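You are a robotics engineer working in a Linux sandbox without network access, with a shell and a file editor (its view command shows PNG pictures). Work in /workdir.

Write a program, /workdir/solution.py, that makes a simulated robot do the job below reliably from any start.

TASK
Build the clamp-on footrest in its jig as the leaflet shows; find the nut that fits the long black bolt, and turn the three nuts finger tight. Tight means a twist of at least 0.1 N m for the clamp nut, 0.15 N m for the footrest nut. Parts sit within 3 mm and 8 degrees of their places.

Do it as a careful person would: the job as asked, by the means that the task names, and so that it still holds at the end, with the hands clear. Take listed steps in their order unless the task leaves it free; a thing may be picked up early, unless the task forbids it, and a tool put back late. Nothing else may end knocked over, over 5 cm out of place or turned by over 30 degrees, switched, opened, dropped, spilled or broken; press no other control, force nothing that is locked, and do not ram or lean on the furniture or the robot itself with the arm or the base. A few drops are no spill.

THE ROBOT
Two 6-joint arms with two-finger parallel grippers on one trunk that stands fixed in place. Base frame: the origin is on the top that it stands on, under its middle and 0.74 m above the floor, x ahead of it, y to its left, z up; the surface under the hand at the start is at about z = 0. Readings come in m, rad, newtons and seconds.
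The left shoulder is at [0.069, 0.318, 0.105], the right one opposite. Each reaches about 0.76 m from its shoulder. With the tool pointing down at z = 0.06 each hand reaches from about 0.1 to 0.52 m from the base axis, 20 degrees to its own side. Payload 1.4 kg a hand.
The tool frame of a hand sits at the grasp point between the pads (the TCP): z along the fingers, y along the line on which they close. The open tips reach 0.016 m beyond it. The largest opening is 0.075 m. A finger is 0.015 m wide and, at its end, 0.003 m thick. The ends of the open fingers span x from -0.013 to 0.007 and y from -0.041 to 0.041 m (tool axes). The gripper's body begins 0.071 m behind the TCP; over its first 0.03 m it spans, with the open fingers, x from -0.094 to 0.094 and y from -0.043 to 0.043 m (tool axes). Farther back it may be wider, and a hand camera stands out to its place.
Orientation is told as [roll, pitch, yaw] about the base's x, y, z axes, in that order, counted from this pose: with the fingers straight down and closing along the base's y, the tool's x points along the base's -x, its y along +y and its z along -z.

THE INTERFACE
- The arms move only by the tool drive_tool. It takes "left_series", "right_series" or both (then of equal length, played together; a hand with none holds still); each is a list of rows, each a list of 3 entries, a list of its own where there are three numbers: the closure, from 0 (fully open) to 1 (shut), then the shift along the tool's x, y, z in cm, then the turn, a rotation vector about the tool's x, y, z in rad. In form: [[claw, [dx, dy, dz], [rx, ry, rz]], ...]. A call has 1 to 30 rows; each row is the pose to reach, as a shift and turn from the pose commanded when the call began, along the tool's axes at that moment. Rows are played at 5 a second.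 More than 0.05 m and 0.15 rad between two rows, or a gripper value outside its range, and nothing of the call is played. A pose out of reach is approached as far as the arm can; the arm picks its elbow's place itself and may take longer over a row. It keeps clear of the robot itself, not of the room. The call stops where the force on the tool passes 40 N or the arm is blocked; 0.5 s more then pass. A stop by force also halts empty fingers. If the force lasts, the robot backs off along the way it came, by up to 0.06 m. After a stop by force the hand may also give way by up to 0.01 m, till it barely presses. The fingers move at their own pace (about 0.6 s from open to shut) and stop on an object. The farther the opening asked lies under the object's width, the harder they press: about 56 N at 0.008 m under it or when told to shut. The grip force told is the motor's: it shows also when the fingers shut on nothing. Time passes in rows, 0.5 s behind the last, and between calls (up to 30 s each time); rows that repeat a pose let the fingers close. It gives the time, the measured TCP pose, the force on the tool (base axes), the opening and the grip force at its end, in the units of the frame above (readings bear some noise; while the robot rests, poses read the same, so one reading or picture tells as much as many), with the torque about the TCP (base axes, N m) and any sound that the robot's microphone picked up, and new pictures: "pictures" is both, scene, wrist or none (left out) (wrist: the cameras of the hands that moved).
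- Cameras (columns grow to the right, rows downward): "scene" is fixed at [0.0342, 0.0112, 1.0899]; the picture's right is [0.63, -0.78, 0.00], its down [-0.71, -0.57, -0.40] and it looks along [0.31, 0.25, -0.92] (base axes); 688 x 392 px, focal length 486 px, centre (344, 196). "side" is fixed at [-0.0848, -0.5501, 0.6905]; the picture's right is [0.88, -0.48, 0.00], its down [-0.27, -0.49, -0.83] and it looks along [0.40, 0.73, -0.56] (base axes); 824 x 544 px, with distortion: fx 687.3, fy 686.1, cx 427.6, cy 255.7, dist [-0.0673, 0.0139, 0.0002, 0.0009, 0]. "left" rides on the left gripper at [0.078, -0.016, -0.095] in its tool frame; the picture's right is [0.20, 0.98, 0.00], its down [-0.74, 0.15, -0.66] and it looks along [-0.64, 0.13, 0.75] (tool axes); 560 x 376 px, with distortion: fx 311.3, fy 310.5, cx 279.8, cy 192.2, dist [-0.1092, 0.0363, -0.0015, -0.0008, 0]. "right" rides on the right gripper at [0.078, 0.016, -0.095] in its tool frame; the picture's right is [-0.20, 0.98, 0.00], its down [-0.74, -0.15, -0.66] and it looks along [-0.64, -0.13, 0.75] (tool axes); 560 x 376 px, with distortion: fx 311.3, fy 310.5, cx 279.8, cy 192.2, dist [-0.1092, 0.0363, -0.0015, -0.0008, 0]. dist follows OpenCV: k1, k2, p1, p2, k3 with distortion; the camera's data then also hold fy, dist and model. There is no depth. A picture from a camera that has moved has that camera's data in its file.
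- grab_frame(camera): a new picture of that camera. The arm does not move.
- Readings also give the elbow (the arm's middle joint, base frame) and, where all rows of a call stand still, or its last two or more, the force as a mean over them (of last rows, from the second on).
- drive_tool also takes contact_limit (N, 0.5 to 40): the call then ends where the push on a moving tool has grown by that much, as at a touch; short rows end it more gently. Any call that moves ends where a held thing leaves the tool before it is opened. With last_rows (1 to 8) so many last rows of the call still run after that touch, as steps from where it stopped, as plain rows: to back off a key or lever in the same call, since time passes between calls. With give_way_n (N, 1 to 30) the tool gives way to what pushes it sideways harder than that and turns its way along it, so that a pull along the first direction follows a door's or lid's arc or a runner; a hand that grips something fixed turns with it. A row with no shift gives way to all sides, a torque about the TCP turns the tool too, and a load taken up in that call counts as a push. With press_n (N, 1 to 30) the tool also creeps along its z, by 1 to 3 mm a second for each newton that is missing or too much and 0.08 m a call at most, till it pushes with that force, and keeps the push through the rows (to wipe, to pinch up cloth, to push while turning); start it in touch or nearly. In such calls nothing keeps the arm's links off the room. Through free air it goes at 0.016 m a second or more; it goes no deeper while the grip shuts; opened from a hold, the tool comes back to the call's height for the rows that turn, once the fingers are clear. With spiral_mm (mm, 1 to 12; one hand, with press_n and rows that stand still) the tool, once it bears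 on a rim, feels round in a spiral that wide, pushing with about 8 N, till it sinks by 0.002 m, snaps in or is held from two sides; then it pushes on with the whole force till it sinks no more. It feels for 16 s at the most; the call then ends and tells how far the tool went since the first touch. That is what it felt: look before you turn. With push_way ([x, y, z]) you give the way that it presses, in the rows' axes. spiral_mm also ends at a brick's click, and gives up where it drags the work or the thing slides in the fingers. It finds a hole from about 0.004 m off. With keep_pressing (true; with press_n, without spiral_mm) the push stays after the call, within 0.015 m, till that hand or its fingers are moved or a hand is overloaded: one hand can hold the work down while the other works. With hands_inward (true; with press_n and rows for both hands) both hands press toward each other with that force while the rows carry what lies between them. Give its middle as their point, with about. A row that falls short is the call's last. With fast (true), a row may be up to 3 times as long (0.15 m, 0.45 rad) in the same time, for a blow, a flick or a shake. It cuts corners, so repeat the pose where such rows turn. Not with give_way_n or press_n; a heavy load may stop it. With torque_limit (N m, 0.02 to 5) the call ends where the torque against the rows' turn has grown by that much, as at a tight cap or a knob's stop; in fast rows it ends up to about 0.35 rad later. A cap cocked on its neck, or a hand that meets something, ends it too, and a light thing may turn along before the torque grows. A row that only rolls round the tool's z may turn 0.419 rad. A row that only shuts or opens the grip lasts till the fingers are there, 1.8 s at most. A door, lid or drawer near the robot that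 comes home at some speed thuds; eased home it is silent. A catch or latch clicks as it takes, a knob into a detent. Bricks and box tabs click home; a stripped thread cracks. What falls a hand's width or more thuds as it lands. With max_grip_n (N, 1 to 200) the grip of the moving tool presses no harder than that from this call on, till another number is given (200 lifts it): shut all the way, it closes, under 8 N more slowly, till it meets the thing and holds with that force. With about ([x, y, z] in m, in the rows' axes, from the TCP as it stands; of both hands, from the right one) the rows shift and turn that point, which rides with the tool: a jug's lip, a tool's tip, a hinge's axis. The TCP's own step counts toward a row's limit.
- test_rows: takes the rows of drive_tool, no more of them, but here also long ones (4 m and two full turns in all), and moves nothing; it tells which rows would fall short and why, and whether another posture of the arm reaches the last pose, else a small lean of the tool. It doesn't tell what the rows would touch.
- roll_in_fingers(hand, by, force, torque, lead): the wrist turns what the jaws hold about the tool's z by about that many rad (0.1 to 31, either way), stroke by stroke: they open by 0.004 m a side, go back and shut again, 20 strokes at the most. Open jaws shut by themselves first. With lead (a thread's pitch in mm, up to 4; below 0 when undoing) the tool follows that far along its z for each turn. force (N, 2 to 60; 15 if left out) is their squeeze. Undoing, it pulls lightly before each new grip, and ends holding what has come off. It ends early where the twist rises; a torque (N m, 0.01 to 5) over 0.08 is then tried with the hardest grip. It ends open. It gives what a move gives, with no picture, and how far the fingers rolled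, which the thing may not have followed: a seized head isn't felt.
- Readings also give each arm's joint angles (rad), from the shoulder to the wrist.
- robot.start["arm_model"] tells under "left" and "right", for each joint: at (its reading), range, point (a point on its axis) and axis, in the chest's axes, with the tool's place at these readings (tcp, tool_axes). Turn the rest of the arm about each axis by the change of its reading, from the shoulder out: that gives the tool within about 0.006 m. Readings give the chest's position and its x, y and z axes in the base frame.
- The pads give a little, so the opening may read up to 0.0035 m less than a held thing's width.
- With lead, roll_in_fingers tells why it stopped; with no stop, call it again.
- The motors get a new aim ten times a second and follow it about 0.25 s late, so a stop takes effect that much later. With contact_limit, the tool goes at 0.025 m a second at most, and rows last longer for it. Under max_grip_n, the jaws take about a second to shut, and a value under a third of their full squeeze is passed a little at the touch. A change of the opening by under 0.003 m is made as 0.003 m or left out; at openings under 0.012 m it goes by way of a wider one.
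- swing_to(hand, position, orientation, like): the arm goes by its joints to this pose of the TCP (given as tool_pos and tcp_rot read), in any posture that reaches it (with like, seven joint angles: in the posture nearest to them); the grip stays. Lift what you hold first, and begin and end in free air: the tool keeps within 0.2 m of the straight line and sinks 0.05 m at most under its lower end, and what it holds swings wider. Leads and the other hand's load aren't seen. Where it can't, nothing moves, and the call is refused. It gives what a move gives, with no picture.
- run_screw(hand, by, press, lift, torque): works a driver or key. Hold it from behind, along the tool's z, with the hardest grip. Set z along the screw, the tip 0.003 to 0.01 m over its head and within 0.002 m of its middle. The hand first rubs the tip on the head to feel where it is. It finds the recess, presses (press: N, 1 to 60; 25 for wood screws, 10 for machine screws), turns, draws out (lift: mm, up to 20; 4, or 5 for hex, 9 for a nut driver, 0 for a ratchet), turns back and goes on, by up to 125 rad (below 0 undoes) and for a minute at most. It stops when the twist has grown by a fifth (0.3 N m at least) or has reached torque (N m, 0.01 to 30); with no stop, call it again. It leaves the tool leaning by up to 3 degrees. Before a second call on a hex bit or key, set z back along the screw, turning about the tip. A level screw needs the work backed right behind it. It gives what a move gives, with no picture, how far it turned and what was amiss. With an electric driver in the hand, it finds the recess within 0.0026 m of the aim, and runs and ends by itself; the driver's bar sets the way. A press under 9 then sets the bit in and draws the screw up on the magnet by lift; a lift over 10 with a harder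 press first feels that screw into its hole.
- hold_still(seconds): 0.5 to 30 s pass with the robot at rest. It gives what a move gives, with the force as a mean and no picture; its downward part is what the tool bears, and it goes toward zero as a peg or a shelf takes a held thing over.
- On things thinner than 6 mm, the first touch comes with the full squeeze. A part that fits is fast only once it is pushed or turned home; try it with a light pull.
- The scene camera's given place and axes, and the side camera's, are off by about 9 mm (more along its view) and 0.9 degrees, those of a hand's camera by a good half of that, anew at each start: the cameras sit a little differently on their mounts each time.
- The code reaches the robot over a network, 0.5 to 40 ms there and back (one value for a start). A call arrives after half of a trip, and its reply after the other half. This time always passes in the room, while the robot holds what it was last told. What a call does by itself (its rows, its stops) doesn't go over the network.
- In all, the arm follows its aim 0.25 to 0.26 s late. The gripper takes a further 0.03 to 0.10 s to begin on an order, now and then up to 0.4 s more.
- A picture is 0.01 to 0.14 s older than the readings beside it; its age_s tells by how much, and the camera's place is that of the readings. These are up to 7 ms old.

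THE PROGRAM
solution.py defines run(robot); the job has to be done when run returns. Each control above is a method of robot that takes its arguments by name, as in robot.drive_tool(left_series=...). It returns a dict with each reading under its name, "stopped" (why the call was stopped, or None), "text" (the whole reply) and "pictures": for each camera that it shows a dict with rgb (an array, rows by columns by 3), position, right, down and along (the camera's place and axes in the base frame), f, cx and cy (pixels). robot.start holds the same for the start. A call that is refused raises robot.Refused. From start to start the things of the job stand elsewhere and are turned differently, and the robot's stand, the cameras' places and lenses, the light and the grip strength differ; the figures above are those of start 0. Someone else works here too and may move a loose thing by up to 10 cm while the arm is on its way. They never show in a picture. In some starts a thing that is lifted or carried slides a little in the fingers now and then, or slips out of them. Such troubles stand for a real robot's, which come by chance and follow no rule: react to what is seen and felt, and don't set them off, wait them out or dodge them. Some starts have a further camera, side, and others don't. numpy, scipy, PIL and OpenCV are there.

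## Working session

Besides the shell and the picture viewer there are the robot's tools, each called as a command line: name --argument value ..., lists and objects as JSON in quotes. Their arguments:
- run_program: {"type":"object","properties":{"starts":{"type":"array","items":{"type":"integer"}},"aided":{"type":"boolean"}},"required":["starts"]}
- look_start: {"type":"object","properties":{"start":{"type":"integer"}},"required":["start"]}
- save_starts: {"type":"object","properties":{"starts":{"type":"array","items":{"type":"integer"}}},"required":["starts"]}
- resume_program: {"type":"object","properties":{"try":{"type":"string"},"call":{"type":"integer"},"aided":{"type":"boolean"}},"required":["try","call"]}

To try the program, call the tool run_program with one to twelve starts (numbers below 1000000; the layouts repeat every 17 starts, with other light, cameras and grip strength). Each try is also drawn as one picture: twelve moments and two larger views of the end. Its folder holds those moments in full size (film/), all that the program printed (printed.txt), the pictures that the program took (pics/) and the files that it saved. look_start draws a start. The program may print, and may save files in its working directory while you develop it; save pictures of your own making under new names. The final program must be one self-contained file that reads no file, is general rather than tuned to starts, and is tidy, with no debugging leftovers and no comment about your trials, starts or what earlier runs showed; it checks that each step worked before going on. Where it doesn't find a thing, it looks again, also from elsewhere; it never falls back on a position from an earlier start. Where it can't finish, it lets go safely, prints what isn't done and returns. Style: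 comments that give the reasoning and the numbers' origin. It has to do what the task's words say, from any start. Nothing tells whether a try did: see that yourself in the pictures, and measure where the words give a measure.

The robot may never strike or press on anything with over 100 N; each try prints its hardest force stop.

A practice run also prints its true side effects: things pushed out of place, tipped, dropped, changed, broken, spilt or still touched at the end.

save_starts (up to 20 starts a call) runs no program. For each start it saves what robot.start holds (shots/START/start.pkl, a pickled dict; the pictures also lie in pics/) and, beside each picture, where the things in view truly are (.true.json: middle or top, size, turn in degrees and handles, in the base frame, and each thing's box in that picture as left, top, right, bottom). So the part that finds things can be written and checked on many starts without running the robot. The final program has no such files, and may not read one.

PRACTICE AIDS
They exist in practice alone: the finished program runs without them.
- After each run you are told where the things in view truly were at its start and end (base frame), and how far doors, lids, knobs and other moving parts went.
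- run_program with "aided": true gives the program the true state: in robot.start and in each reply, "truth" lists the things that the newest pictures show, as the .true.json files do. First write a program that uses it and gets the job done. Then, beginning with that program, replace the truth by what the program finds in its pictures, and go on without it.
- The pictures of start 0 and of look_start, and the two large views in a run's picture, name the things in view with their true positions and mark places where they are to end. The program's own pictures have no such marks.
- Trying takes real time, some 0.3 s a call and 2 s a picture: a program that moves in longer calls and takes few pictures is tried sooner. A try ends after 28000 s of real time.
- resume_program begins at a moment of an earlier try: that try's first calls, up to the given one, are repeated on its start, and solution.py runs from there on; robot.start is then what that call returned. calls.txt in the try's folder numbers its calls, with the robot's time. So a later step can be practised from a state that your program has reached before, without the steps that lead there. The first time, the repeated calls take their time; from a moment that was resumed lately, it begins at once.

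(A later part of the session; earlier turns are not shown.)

```bash
cd /workdir; ls; wc -l src/*.py; cat mk.sh; cat cfg.py; cat devrun.py; cat dev.py
```

```text
__pycache__
build.py
cfg.py
dev.py
devrun.py
e1.py
e2.py
e3.py
e4.py
ed.py
edge.py
exp1.py
exp2.py
exp3.py
exp4.py
exp5.py
exp6.py
fingfit.py
jigfit.py
kin.py
kinfit.py
lib.py
mk.sh
mont.py
o1
off.py
offl.py
old
partfit.py
pics
runs
selfit.py
selfm.pkl
selfx.npy
shapefit.py
shapes.py
shots
solution.py
src
start0
t.py
t10.py
t11.py
t12.py
t13.py
t14.py
t15.py
t2.py
t3.py
t4.py
t5.py
t6.py
t7.py
t8.py
t9.py
tr.py
truthtab.py
v
vis.py
    84 src/a_geom.py
   189 src/b_shapes.py
    78 src/c_arm.py
   242 src/d_view.py
   280 src/e_hand.py
   244 src/f_plan.py
   160 src/g_calib.py
   218 src/h_find.py
   121 src/i_grip.py
   292 src/j_work.py
   359 src/k_job.py
  2267 total
#!/bin/bash
# mk.sh [resume checkpoint or -] [last step] [hook]
cd /workdir; r=None; [ -n "$1" ] && [ "$1" != - ] && r="'$1'"
printf "\nRESUME=$r\nLAST=${2:-10}\ndef HOOK(job): ${3:-pass}\n" > cfg.py; python3 build.py devrun.py cfg.py; python3 -c "import ast;ast.parse(open('solution.py').read())"

RESUME=None
LAST=10
def HOOK(job): Job.tighten=lambda s,st:None


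import sys,time,pickle,os,traceback; sys.path.insert(0,'/workdir')
import dev
LOG=[]
def note(*a,**k):
    print(*a,**k,file=LOG[0],flush=True)
    if a and str(a[0]).startswith(('TROUBLE','seek','bring')): print(str(a[0]),*a[1:])
def mm(v): return str(np.round(np.asarray(v)*1000,1).tolist()).replace(' ','')
def run(robot):
    LOG[:]=[open('notes.txt','w')]
    robot=dev.Log(robot); np.set_printoptions(suppress=True,linewidth=200)
    if RESUME: job=dev.restore(RESUME,robot,globals()); first=int(RESUME.split('/s')[1])
    else:
        job=Job(robot); job.set_up(); first=0; note('checkpoint 0 call',dev.save(job,robot,'s0'))
    HOOK(job)
    try:
        for i in range(first,LAST):
            job.do(i); note('checkpoint',i+1,'call',dev.save(job,robot,'s%d'%(i+1)))
        job.park(job.hand); print('DONE')
    except Trouble as t: print('FAILED step',i,t)
    except Exception: print(traceback.format_exc()[-700:])
import pickle,time,numpy as np
from kin import *
class Log:
    """records every call and reply"""
    def __init__(s,robot):
        s.r=robot; s.start=robot.start; s.Refused=robot.Refused; s.f=open('log.pkl','wb'); s.n=0
        pickle.dump(('start',{},robot.start),s.f); s.f.flush()
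    def __getattr__(s,name):
        def f(**k):
            t=time.time()
            s.n+=1
            r=getattr(s.r,name)(**k)
            r2=dict(r); r2['_real']=time.time()-t; r2['_n']=s.n
            pickle.dump((name,k,r2),s.f); s.f.flush()
            return r
        return f
    def note(s,tag,**k): pickle.dump(('note:'+tag,k,{}),s.f); s.f.flush()
def load(p):
    L=[]
    with open(p+'/log.pkl','rb') as f:
        while True:
            try: L.append(pickle.load(f))
            except EOFError: break
    return L
class H:
    def __init__(s,robot,hand):
        s.r=robot; s.h=hand; s.arm=Arm(robot.start,hand); s.last=robot.start; s.claw=0; s.cp=None
    @property
    def p(s): return np.array(s.last[s.h+'_tool_pos'])
    @property
    def R(s): return rpy2R(s.last[s.h+'_tcp_rot'])
    @property
    def q(s): return np.array(s.last[s.h+'_joint angles'])[IDX]
    def swing(s,p,R):
        s.last=s.r.swing_to(hand=s.h,position=[float(x) for x in p],orientation=[float(x) for x in R2rpy(R)]); s.cp=np.array(p,float); s.cR=R
        s.r.note('cmd',p=s.cp,R=s.cR)
    def path(s,poses,**k):
        rows=[[s.claw,(100*s.cR.T@(p-s.cp)).tolist(),Rot.from_matrix(s.cR.T@R).as_rotvec().tolist()] for p,R in poses]
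        s.last=s.r.drive_tool(**{s.h+'_series':rows},**k); s.cp=np.array(poses[-1][0],float); s.cR=poses[-1][1]
        s.r.note('cmd',p=s.cp,R=s.cR)
        return s.last
    def go(s,p,R,step=0.03,astep=0.12,hold=0,**k):
        p=np.array(p,float); w=Rot.from_matrix(R@s.cR.T).as_rotvec()
        n=min(30-hold,int(max(1,np.ceil(np.linalg.norm(p-s.cp)/step),np.ceil(np.linalg.norm(w)/astep))))
        return s.path([(s.cp+(p-s.cp)*i/n,rv(w*i/n)@s.cR) for i in range(1,n+1)]+[(p,R)]*hold,**k)
    def look(s): return s.r.grab_frame(camera=s.h)['pictures'][s.h]
import io,sys
class _P(pickle.Pickler):
    def persistent_id(s,o):
        if isinstance(o,Log): return ('robot',)
        if isinstance(o,type) and o.__name__ in('Job','Hand','Arm','Bench','Thing','Shape','View','Step'): return ('class',o.__name__)
        if type(o).__name__=='Shape':
            g=type(o).__init__.__globals__
            for k,v in [*g['SHAPES'].items(),('jig',g['JIG'])]:
                if v is o: return ('shape',k)
def save(job,robot,name):
    with open(name+'.ck','wb') as f: _P(f).dump((job,robot.n))
    return robot.n
def restore(path,robot,g):
    class U(pickle.Unpickler):
        def persistent_load(s,p):
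            if p[0]=='robot': return robot
            if p[0]=='class': return g[p[1]]
            return g['JIG'] if p[1]=='jig' else g['SHAPES'][p[1]]
    job,n=U(open('/workdir/runs/'+path+'.ck','rb')).load()
    if robot is not None: robot.n=n
    return job
```

```bash
cd /workdir; cat src/a_geom.py src/b_shapes.py src/c_arm.py
```

```text
"""Builds the clamp-on footrest in its jig.

The arm's readings are several degrees off, and the parts fit within half a millimetre. So the
program first calibrates the arm and its camera on the jig, and from then on measures everything
by fitting models of the parts to the edges in the hand camera's pictures: the part on the table
before each grasp, and the held part together with its seat before each insertion.

Poses are 4 x 4 matrices in the base frame, in metres. Shapes are given in millimetres.
"""
import copy
import functools
import itertools

import cv2
import numpy as np
from scipy import ndimage
from scipy.spatial import ConvexHull
from scipy.spatial.transform import Rotation

MM = 1e-3
PI = np.pi
norm = np.linalg.norm
inv = np.linalg.inv


class Trouble(Exception):
    """A step did not work out; it may be tried again."""


class Stopped(Trouble):
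    """The robot ended a move early."""


# ---------------------------------------------------------------------------------- geometry

def pose(shift=(0, 0, 0), turn=(0, 0, 0)):
    """The pose with this origin and rotation vector; either may be a stack."""
    shift, turn = np.broadcast_arrays(np.asarray(shift, float), np.asarray(turn, float))
    T = np.zeros(shift.shape[:-1] + (4, 4))
    T[..., :3, :3] = Rotation.from_rotvec(turn.reshape(-1, 3).copy()).as_matrix().reshape(T.shape[:-2] + (3, 3))
    T[..., :3, 3] = shift
    T[..., 3, 3] = 1
    return T


def about(axis, angle):
    return pose(turn=np.multiply.outer(angle, np.eye(3)["xyz".index(axis)]))


def up(height):
    return pose(np.multiply.outer(height, [0, 0, 1.0]))


def turn_of(T):
    return Rotation.from_matrix(T[..., :3, :3]).as_rotvec()


def yaw_of(T):
    return np.arctan2(T[..., 1, 0], T[..., 0, 0])


def tilt_of(T):
    return np.arccos(np.clip(T[..., 2, 2], -1, 1))


def apply(T, points):
    return points @ np.swapaxes(T[..., :3, :3], -1, -2) + T[..., None, :3, 3]


def moved(T, x):
    """T shifted by x[:3] and turned about its own origin by x[3:], both along its own axes."""
    return T @ pose(x[..., :3], x[..., 3:6])


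def wrap(angle, period=2 * PI):
    return (angle + period / 2) % period - period / 2


def grid(*axes):
    return np.stack(np.meshgrid(*axes, indexing="ij"), -1).reshape(-1, len(axes)).astype(float)


# The tool pointing straight down, closing along the base's y: the interface's zero orientation.
DOWN = about("y", PI)


# ---------------------------------------------------------------------------------- shapes

def ring(radius, z, x=0, y=0, n=24):
    angle = np.arange(n) * 2 * PI / n
    return np.c_[x + radius * np.cos(angle), y + radius * np.sin(angle), np.full(n, float(z))]


def cylinder(radius, z0, z1, x=0, y=0, n=24):
    return np.vstack([ring(radius, z0, x, y, n), ring(radius, z1, x, y, n)])


def box(x0, x1, y0, y1, z0, z1):
    return grid((x0, x1), (y0, y1), (z0, z1))


class Shape:
    """Convex solids with points along their edges.

    Of smooth solids only the outline shows. Holes are loops on faces that look up, grooves are
    loops round the z axis, and lines show from the +x side.
    """

    def __init__(self, solids, holes=(), smooth=(), grooves=(), lines=(), step=1.2):
        self.solids = [points * MM for points in list(solids) + list(smooth)]
        self.corners = np.vstack(self.solids)
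        self.planes, edges = [], []
        for k, points in enumerate(self.solids):
            hull = ConvexHull(points)
            self.planes.append(np.unique(hull.equations.round(6), axis=0))
            faces = hull.equations[:, :3]
            for f, (corners, neighbours) in enumerate(zip(hull.simplices, hull.neighbors)):
                for j, g in enumerate(neighbours):
                    cos = faces[f] @ faces[g]
                    if g > f and cos < 0.9999 and (k < len(solids) or cos > 0.8):
                        edges.append([*points[np.delete(corners, j)], faces[f], faces[g]])
        for loop in holes:
            edges += [[a * MM, b * MM, (0, 0, 1), (0, 0, 1)] for a, b in zip(loop, np.roll(loop, 1, 0))]
        for loop in grooves:
            outward = loop * (1, 1, 0) / norm(loop[:, :2], axis=1)[:, None]
            edges += [[a * MM, b * MM, n, n] for a, b, n in zip(loop, np.roll(loop, 1, 0), outward)]
        for line in lines:
            edges += [[a * MM, b * MM, (1, 0, 0), (1, 0, 0)] for a, b in zip(line, line[1:])]
        a, b, left, right = np.transpose(edges, (1, 0, 2))
        length = norm(b - a, axis=1)
        count = np.maximum(1, np.round(length / (step * MM))).astype(int)
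        e = np.repeat(np.arange(len(a)), count)
        along = np.concatenate([(np.arange(n) + 0.5) / n for n in count])
        self.points = a[e] + (b - a)[e] * along[:, None]
        self.tangents = ((b - a) / length[:, None])[e]
        self.faces = np.stack([left[e], right[e]])
        cos = (left * right).sum(1)[e]
        self.sharp = (cos < 0.8) | (cos > 0.99999)
        self.balls = [self.ball(points) for points in self.solids]
        self.centre, self.radius = self.ball(self.corners)

    @staticmethod
    def ball(points):
        centre = (points.max(0) + points.min(0)) / 2
        return centre, norm(points - centre, axis=1).max()

    def hides(self, eye, points, grow):
        """Which points lie behind the solids, grown by so much, as seen from the eye."""
        length = norm(points - eye, axis=1)
        rays = (points - eye) / length[:, None]
        hidden = np.zeros(len(points), bool)
        for planes, (centre, radius) in zip(self.planes, self.balls):
            off = centre - eye
            k = np.flatnonzero((off @ off - (rays @ off) ** 2 < (radius + abs(grow)) ** 2) & ~hidden)
            slope = rays[k] @ planes[:, :3].T + 1e-12
            cut = (grow - planes[:, :3] @ eye - planes[:, 3]) / slope
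            enter, leave = np.where(slope < 0, cut, 0).max(1), np.where(slope > 0, cut, 9).min(1)
            hidden[k] = (enter < leave) & (enter < length[k])
        return hidden

    def seen(self, eye):
        """The edge points that show from the eye: sharp edges that face it, and the outline."""
        rays = eye - self.points
        a, b = (self.faces * rays).sum(2) / norm(rays, axis=1)
        k = np.flatnonzero(np.where(self.sharp, np.maximum(a, b) > 0.05, a * b < 0))
        return k[~self.hides(eye, self.points[k], -0.15 * MM)]

    def distance(self, points, within):
        """How far the points are from the solids (at least; negative inside), up to 'within'."""
        out = np.full(len(points), float(within))
        near = np.flatnonzero(((points - self.centre) ** 2).sum(1) < (self.radius + within) ** 2)
        for planes, (centre, radius) in zip(self.planes, self.balls):
            k = near[((points[near] - centre) ** 2).sum(1) < (radius + within) ** 2]
            out[k] = np.minimum(out[k], (points[k] @ planes[:, :3].T + planes[:, 3]).max(1))
        return out


# The sizes below were measured on the parts with the calibrated hand camera. Each part has its
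# origin in the middle of its underside and its length along x; the tube's is in its middle.
LEG = 19                # half the distance between the U-bolt's legs
U_Y, POST_Y = 27.5, -44.5       # where the U-bolt and the long bolt stand in the jig
BRACKET_HOLES = ((4.5, -45.5), (4.5, -7.5), (7.4, 45.5))


def jig_shape():
    solids = [box(-63.7, 63.7, -72.15, 72.15, 0, 11.8), cylinder(17.9, 11.8, 46.5, y=POST_Y, n=32),
              cylinder(18, 46.5, 54, y=POST_Y, n=6)]
    for s in (-1, 1):
        solids += [box(s * 58.4, s * 60.9, U_Y - 20, U_Y + 20, 11.8, 34),                 # a cradle's end
                   box(-8.9, 8.9, U_Y + s * 25.4, U_Y + s * 29, 11.8, 36)]                # a fork's back
        for t in (-1, 1):
            solids += [box(s * 46.1, s * 58.4, U_Y + t * 14.5, U_Y + t * 20, 11.8, 33.2),  # their sides
                       box(s * 4.3, s * 8.9, U_Y + t * 15.5, U_Y + t * 25.4, 11.8, 33.1),
                       cylinder(4.3, 11.8, 15.1, s * 56, t * 64.5, 6)]                     # a screw
    return Shape(solids, [ring(12.86, 54, y=POST_Y, n=6)], step=2.5)


def u_bolt_shape():
    rings = [apply(about("y", a), ring(4, 0, x=LEG, n=16)) + (0, 0, 23) for a in np.linspace(0, PI, 11)]
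    return Shape([cylinder(4, 60, 61, s * LEG, n=16) for s in (-1, 1)],
                 smooth=[cylinder(4, 23, 60, s * LEG, n=16) for s in (-1, 1)]
                 + [np.vstack(pair) for pair in zip(rings, rings[1:])])


def rubber_shape(width=34, grooves=()):
    """It squashes to the width between the fingers."""
    squash = (1, width / 34, 1)
    return Shape([np.vstack([cylinder(16.9, 1.5, 70.5, n=32), cylinder(14.2, 0, 72, n=32)]) * squash],
                 [ring(6.8, 72) * squash], grooves=[ring(16.9, z, n=32) * squash for z in grooves])


def nut_shape(flange, corner, hole, height):
    return Shape([cylinder(flange, 0, 1.8), cylinder(corner, 1.8, height, n=6)], [ring(hole, height)], step=0.8)


def finger_shape():
    """The finger on the tool's +y side, with its inner face at y = 0: (z, back edge, thickness)."""
    cuts = [(14.5, -6, 2.7), (3, -14.8, 4.7), (-17, -33, 9.5), (-37, -51, 17.5), (-55, -80, 25), (-68, -94, 25)]
    layers = [box(back, 6.3, 0, thick, z, z)[::2] for z, back, thick in cuts]
    return Shape([np.vstack(pair) for pair in zip(layers, layers[1:])])


def open_fingers_outline():
    """The open fingers' outline as their camera sees it: each one's outer front and inner back edge."""
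    front = [(6.2, 22.4, -48.2), (6.3, 15.9, -32.7), (6.4, 8.5, -15.5), (6, 7, -9.4), (6.4, 4.5, 3.2), (6, 3, 13.1)]
    back = [(5, 0, 14.5), (-6.1, -0.1, 13.5), (-8.8, -0.2, 10.1), (-18.2, -0.1, 0), (-28.9, 0.7, -11.9),
            (-40.8, 1.5, -25), (-51.3, 2.2, -36.7)]
    lines = [np.add(line, (0, 37.5, 0)) * (1, s, 1) for line in (front, back) for s in (-1, 1)]
    return Shape([box(-94, -84, -10, 10, -90, -71)], lines=lines, step=2)


JIG = jig_shape()
FINGER = finger_shape()
OPEN_FINGERS = open_fingers_outline()
TIP = 14.5 * MM         # how far the fingertips reach beyond the TCP
SHAPES = {
    "bolt": Shape([cylinder(11, 0, 7.5, n=6), cylinder(6, 7.5, 105)]),
    "U-bolt": u_bolt_shape(),
    "tube": Shape([cylinder(r, -half, half, n=32)[:, [2, 0, 1]] for r, half in ((14, 52), (13.9, 55))]),
    "saddle": Shape([box(-29.1, 29.1, -11.1, 11.1, 0, 14)], [ring(4.35, 14, s * LEG) for s in (-1, 1)]),
    "bracket": Shape([np.vstack([cylinder(15, 0, 6, s * 45.5) for s in (-1, 1)])],
                     [ring(r, 6, x) for r, x in BRACKET_HOLES]),
    "rubber": rubber_shape(),
    "washer": Shape([cylinder(16, 0, 3, n=32)], [ring(7.5, 3)]),
    "clamp nut": nut_shape(8.9, 7.45, 4.3, 11),
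    "footrest nut": nut_shape(13, 11, 7, 14),           # M12, as the long bolt is
    "oversize nut": nut_shape(15, 12.8, 8.4, 15),
    "undersize nut": nut_shape(11.5, 9.5, 6.2, 13),
    "rest": Shape([box(-39, 39, -21.2, 21.2, 0, 2.8)] + [box(s * 39, s * 44.5, -21.2, 21.2, 0, 10) for s in (-1, 1)]),
    "puck": Shape([cylinder(10, 0, 10)]),               # the wooden blocks under the bracket and the washer
    # A3 card that leans back at 63 degrees; its origin is in the middle of its front edge.
    "leaflet": Shape([np.array([(x, y, z) for x, z in ((0, 0), (135, 265), (193, 0)) for y in (-210, 210)], float)], step=6),
}


class Thing:
    """A shape at a pose."""

    def __init__(self, kind, T, shape=None):
        self.kind, self.T, self.shape = kind, T, shape or SHAPES[kind]
        self.score = 0          # how well it fits the pictures
        self.rests = None       # of a loose thing: the ways in which it may be lying
        self.rest = np.eye(4)   # and the one in which it does
        self.sure = False       # whether it has been seen from near

    @property
    def centre(self):
        return apply(self.T, self.shape.centre[None])[0]

    @property
    def place(self):
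        """The level pose on the table under its middle."""
        return pose(self.centre * (1, 1, 0)) @ about("z", yaw_of(self.T @ inv(self.rest)))


# ---------------------------------------------------------------------------------- kinematics

JOINTS = [0, 1, 3, 4, 5, 6]     # the readings list seven angles, of which the third is a dummy


class Arm:
    """The arm as its readings describe it: a waist, three parallel joints, wrist tilt and roll."""

    def __init__(self, start, side):
        model = start["arm_model"][side]
        self.limits = np.array(model["range"])[JOINTS]
        points = np.array(model["point"])[JOINTS] + start["chest position"]
        axes = np.array(model["axis"])[JOINTS]
        tool = pose(np.add(model["tcp"], start["chest position"]))
        tool[:3, :3] = np.transpose(model["tool_axes"])
        # Turned back to all angles zero, the arm stands square to the base's axes.
        self.set_joints(points, axes / norm(axes, axis=1)[:, None])
        back = self.links(-np.array(model["at"])[JOINTS])
        self.points = np.array([apply(T, p[None])[0] for T, p in zip(back, points)])
        self.points[:, 1] = self.points[0, 1]
        self.points[4:] = self.points[3, 0], self.points[0, 1], self.points[4, 2]
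        self.axes = np.round([T[:3, :3] @ a for T, a in zip(back, axes)])
        self.set_joints(self.points, self.axes)
        self.tool = back[5] @ tool
        self.tool[:3, :3] = np.round(self.tool[:3, :3])
        self.base = self.points[0, :2]

    def set_joints(self, points, axes):
        self.twists = np.zeros((6, 4, 4))
        self.twists[:, :3, :3] = np.cross(np.eye(3), axes[:, None])
        self.twists[:, :3, 3] = np.cross(points, axes)

    def links(self, q):
        """How each link has moved from where it is at all angles zero."""
        q = np.asarray(q)[..., None, None]
        T = np.eye(4) + np.sin(q) * self.twists + (1 - np.cos(q)) * (self.twists @ self.twists)
        for i in range(1, 6):
            T[..., i, :, :] = T[..., i - 1, :, :] @ T[..., i, :, :]
        return T

    def forward(self, q):
        return self.links(q)[..., 5, :, :] @ self.tool

    def inverse(self, T):
        """Joint angles with the elbow up, in closed form; NaN beyond the arm's length."""
        motion = T @ inv(self.tool)
        wrist = apply(motion, self.points[4:5])[..., 0, :]
        out = wrist[..., :2] - self.base
        waist = np.arctan2(out[..., 1], out[..., 0])
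        M = about("z", -waist) @ motion
        sign = self.axes[4, 0]
        pitch = np.arctan2(sign * M[..., 0, 1], sign * M[..., 2, 1]) % (2 * PI)
        tilt = np.arccos(np.clip(M[..., 1, 1], -1, 1))
        roll = np.arctan2(sign * M[..., 1, 0], -sign * M[..., 1, 2])
        # In the arm's plane a vector is z + ix, so that a turn about y is a factor exp(i angle).
        shoulder, elbow, fore, hand = self.points[1:5, 2] + 1j * (self.points[1:5, 0] - self.base[0])
        reach = wrist[..., 2] + 1j * norm(out, axis=-1) - (hand - fore) * np.exp(1j * pitch) - shoulder
        upper, lower = elbow - shoulder, fore - elbow
        cos = (abs(reach) ** 2 - abs(upper) ** 2 - abs(lower) ** 2) / (2 * abs(upper) * abs(lower))
        q3 = np.arccos(np.where(abs(cos) < 1, cos, np.nan)) - np.angle(lower / upper)
        q2 = np.angle(reach) - np.angle(upper + lower * np.exp(1j * q3))
        return np.stack([waist * self.axes[0, 2], q2, q3, pitch - q2 - q3, tilt, roll], -1)

    def room(self, q):
        """The least angle to a joint's limit."""
        return np.nan_to_num(np.minimum(q - self.limits[:, 0], self.limits[:, 1] - q), nan=-1).min(-1)

    def within(self, q, margin):
        return np.clip(q, self.limits[:, 0] + margin, self.limits[:, 1] - margin)

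    def jacobian(self, q):
        """Shift and turn of the tool (base axes) for each joint."""
        L = self.links(q)
        axes = np.einsum("iab,ib->ia", L[:, :3, :3], self.axes)
        points = np.einsum("iab,ib->ia", L[:, :3, :3], self.points) + L[:, :3, 3]
        return np.vstack([np.cross(axes, (L[5] @ self.tool)[:3, 3] - points).T, axes.T])
```

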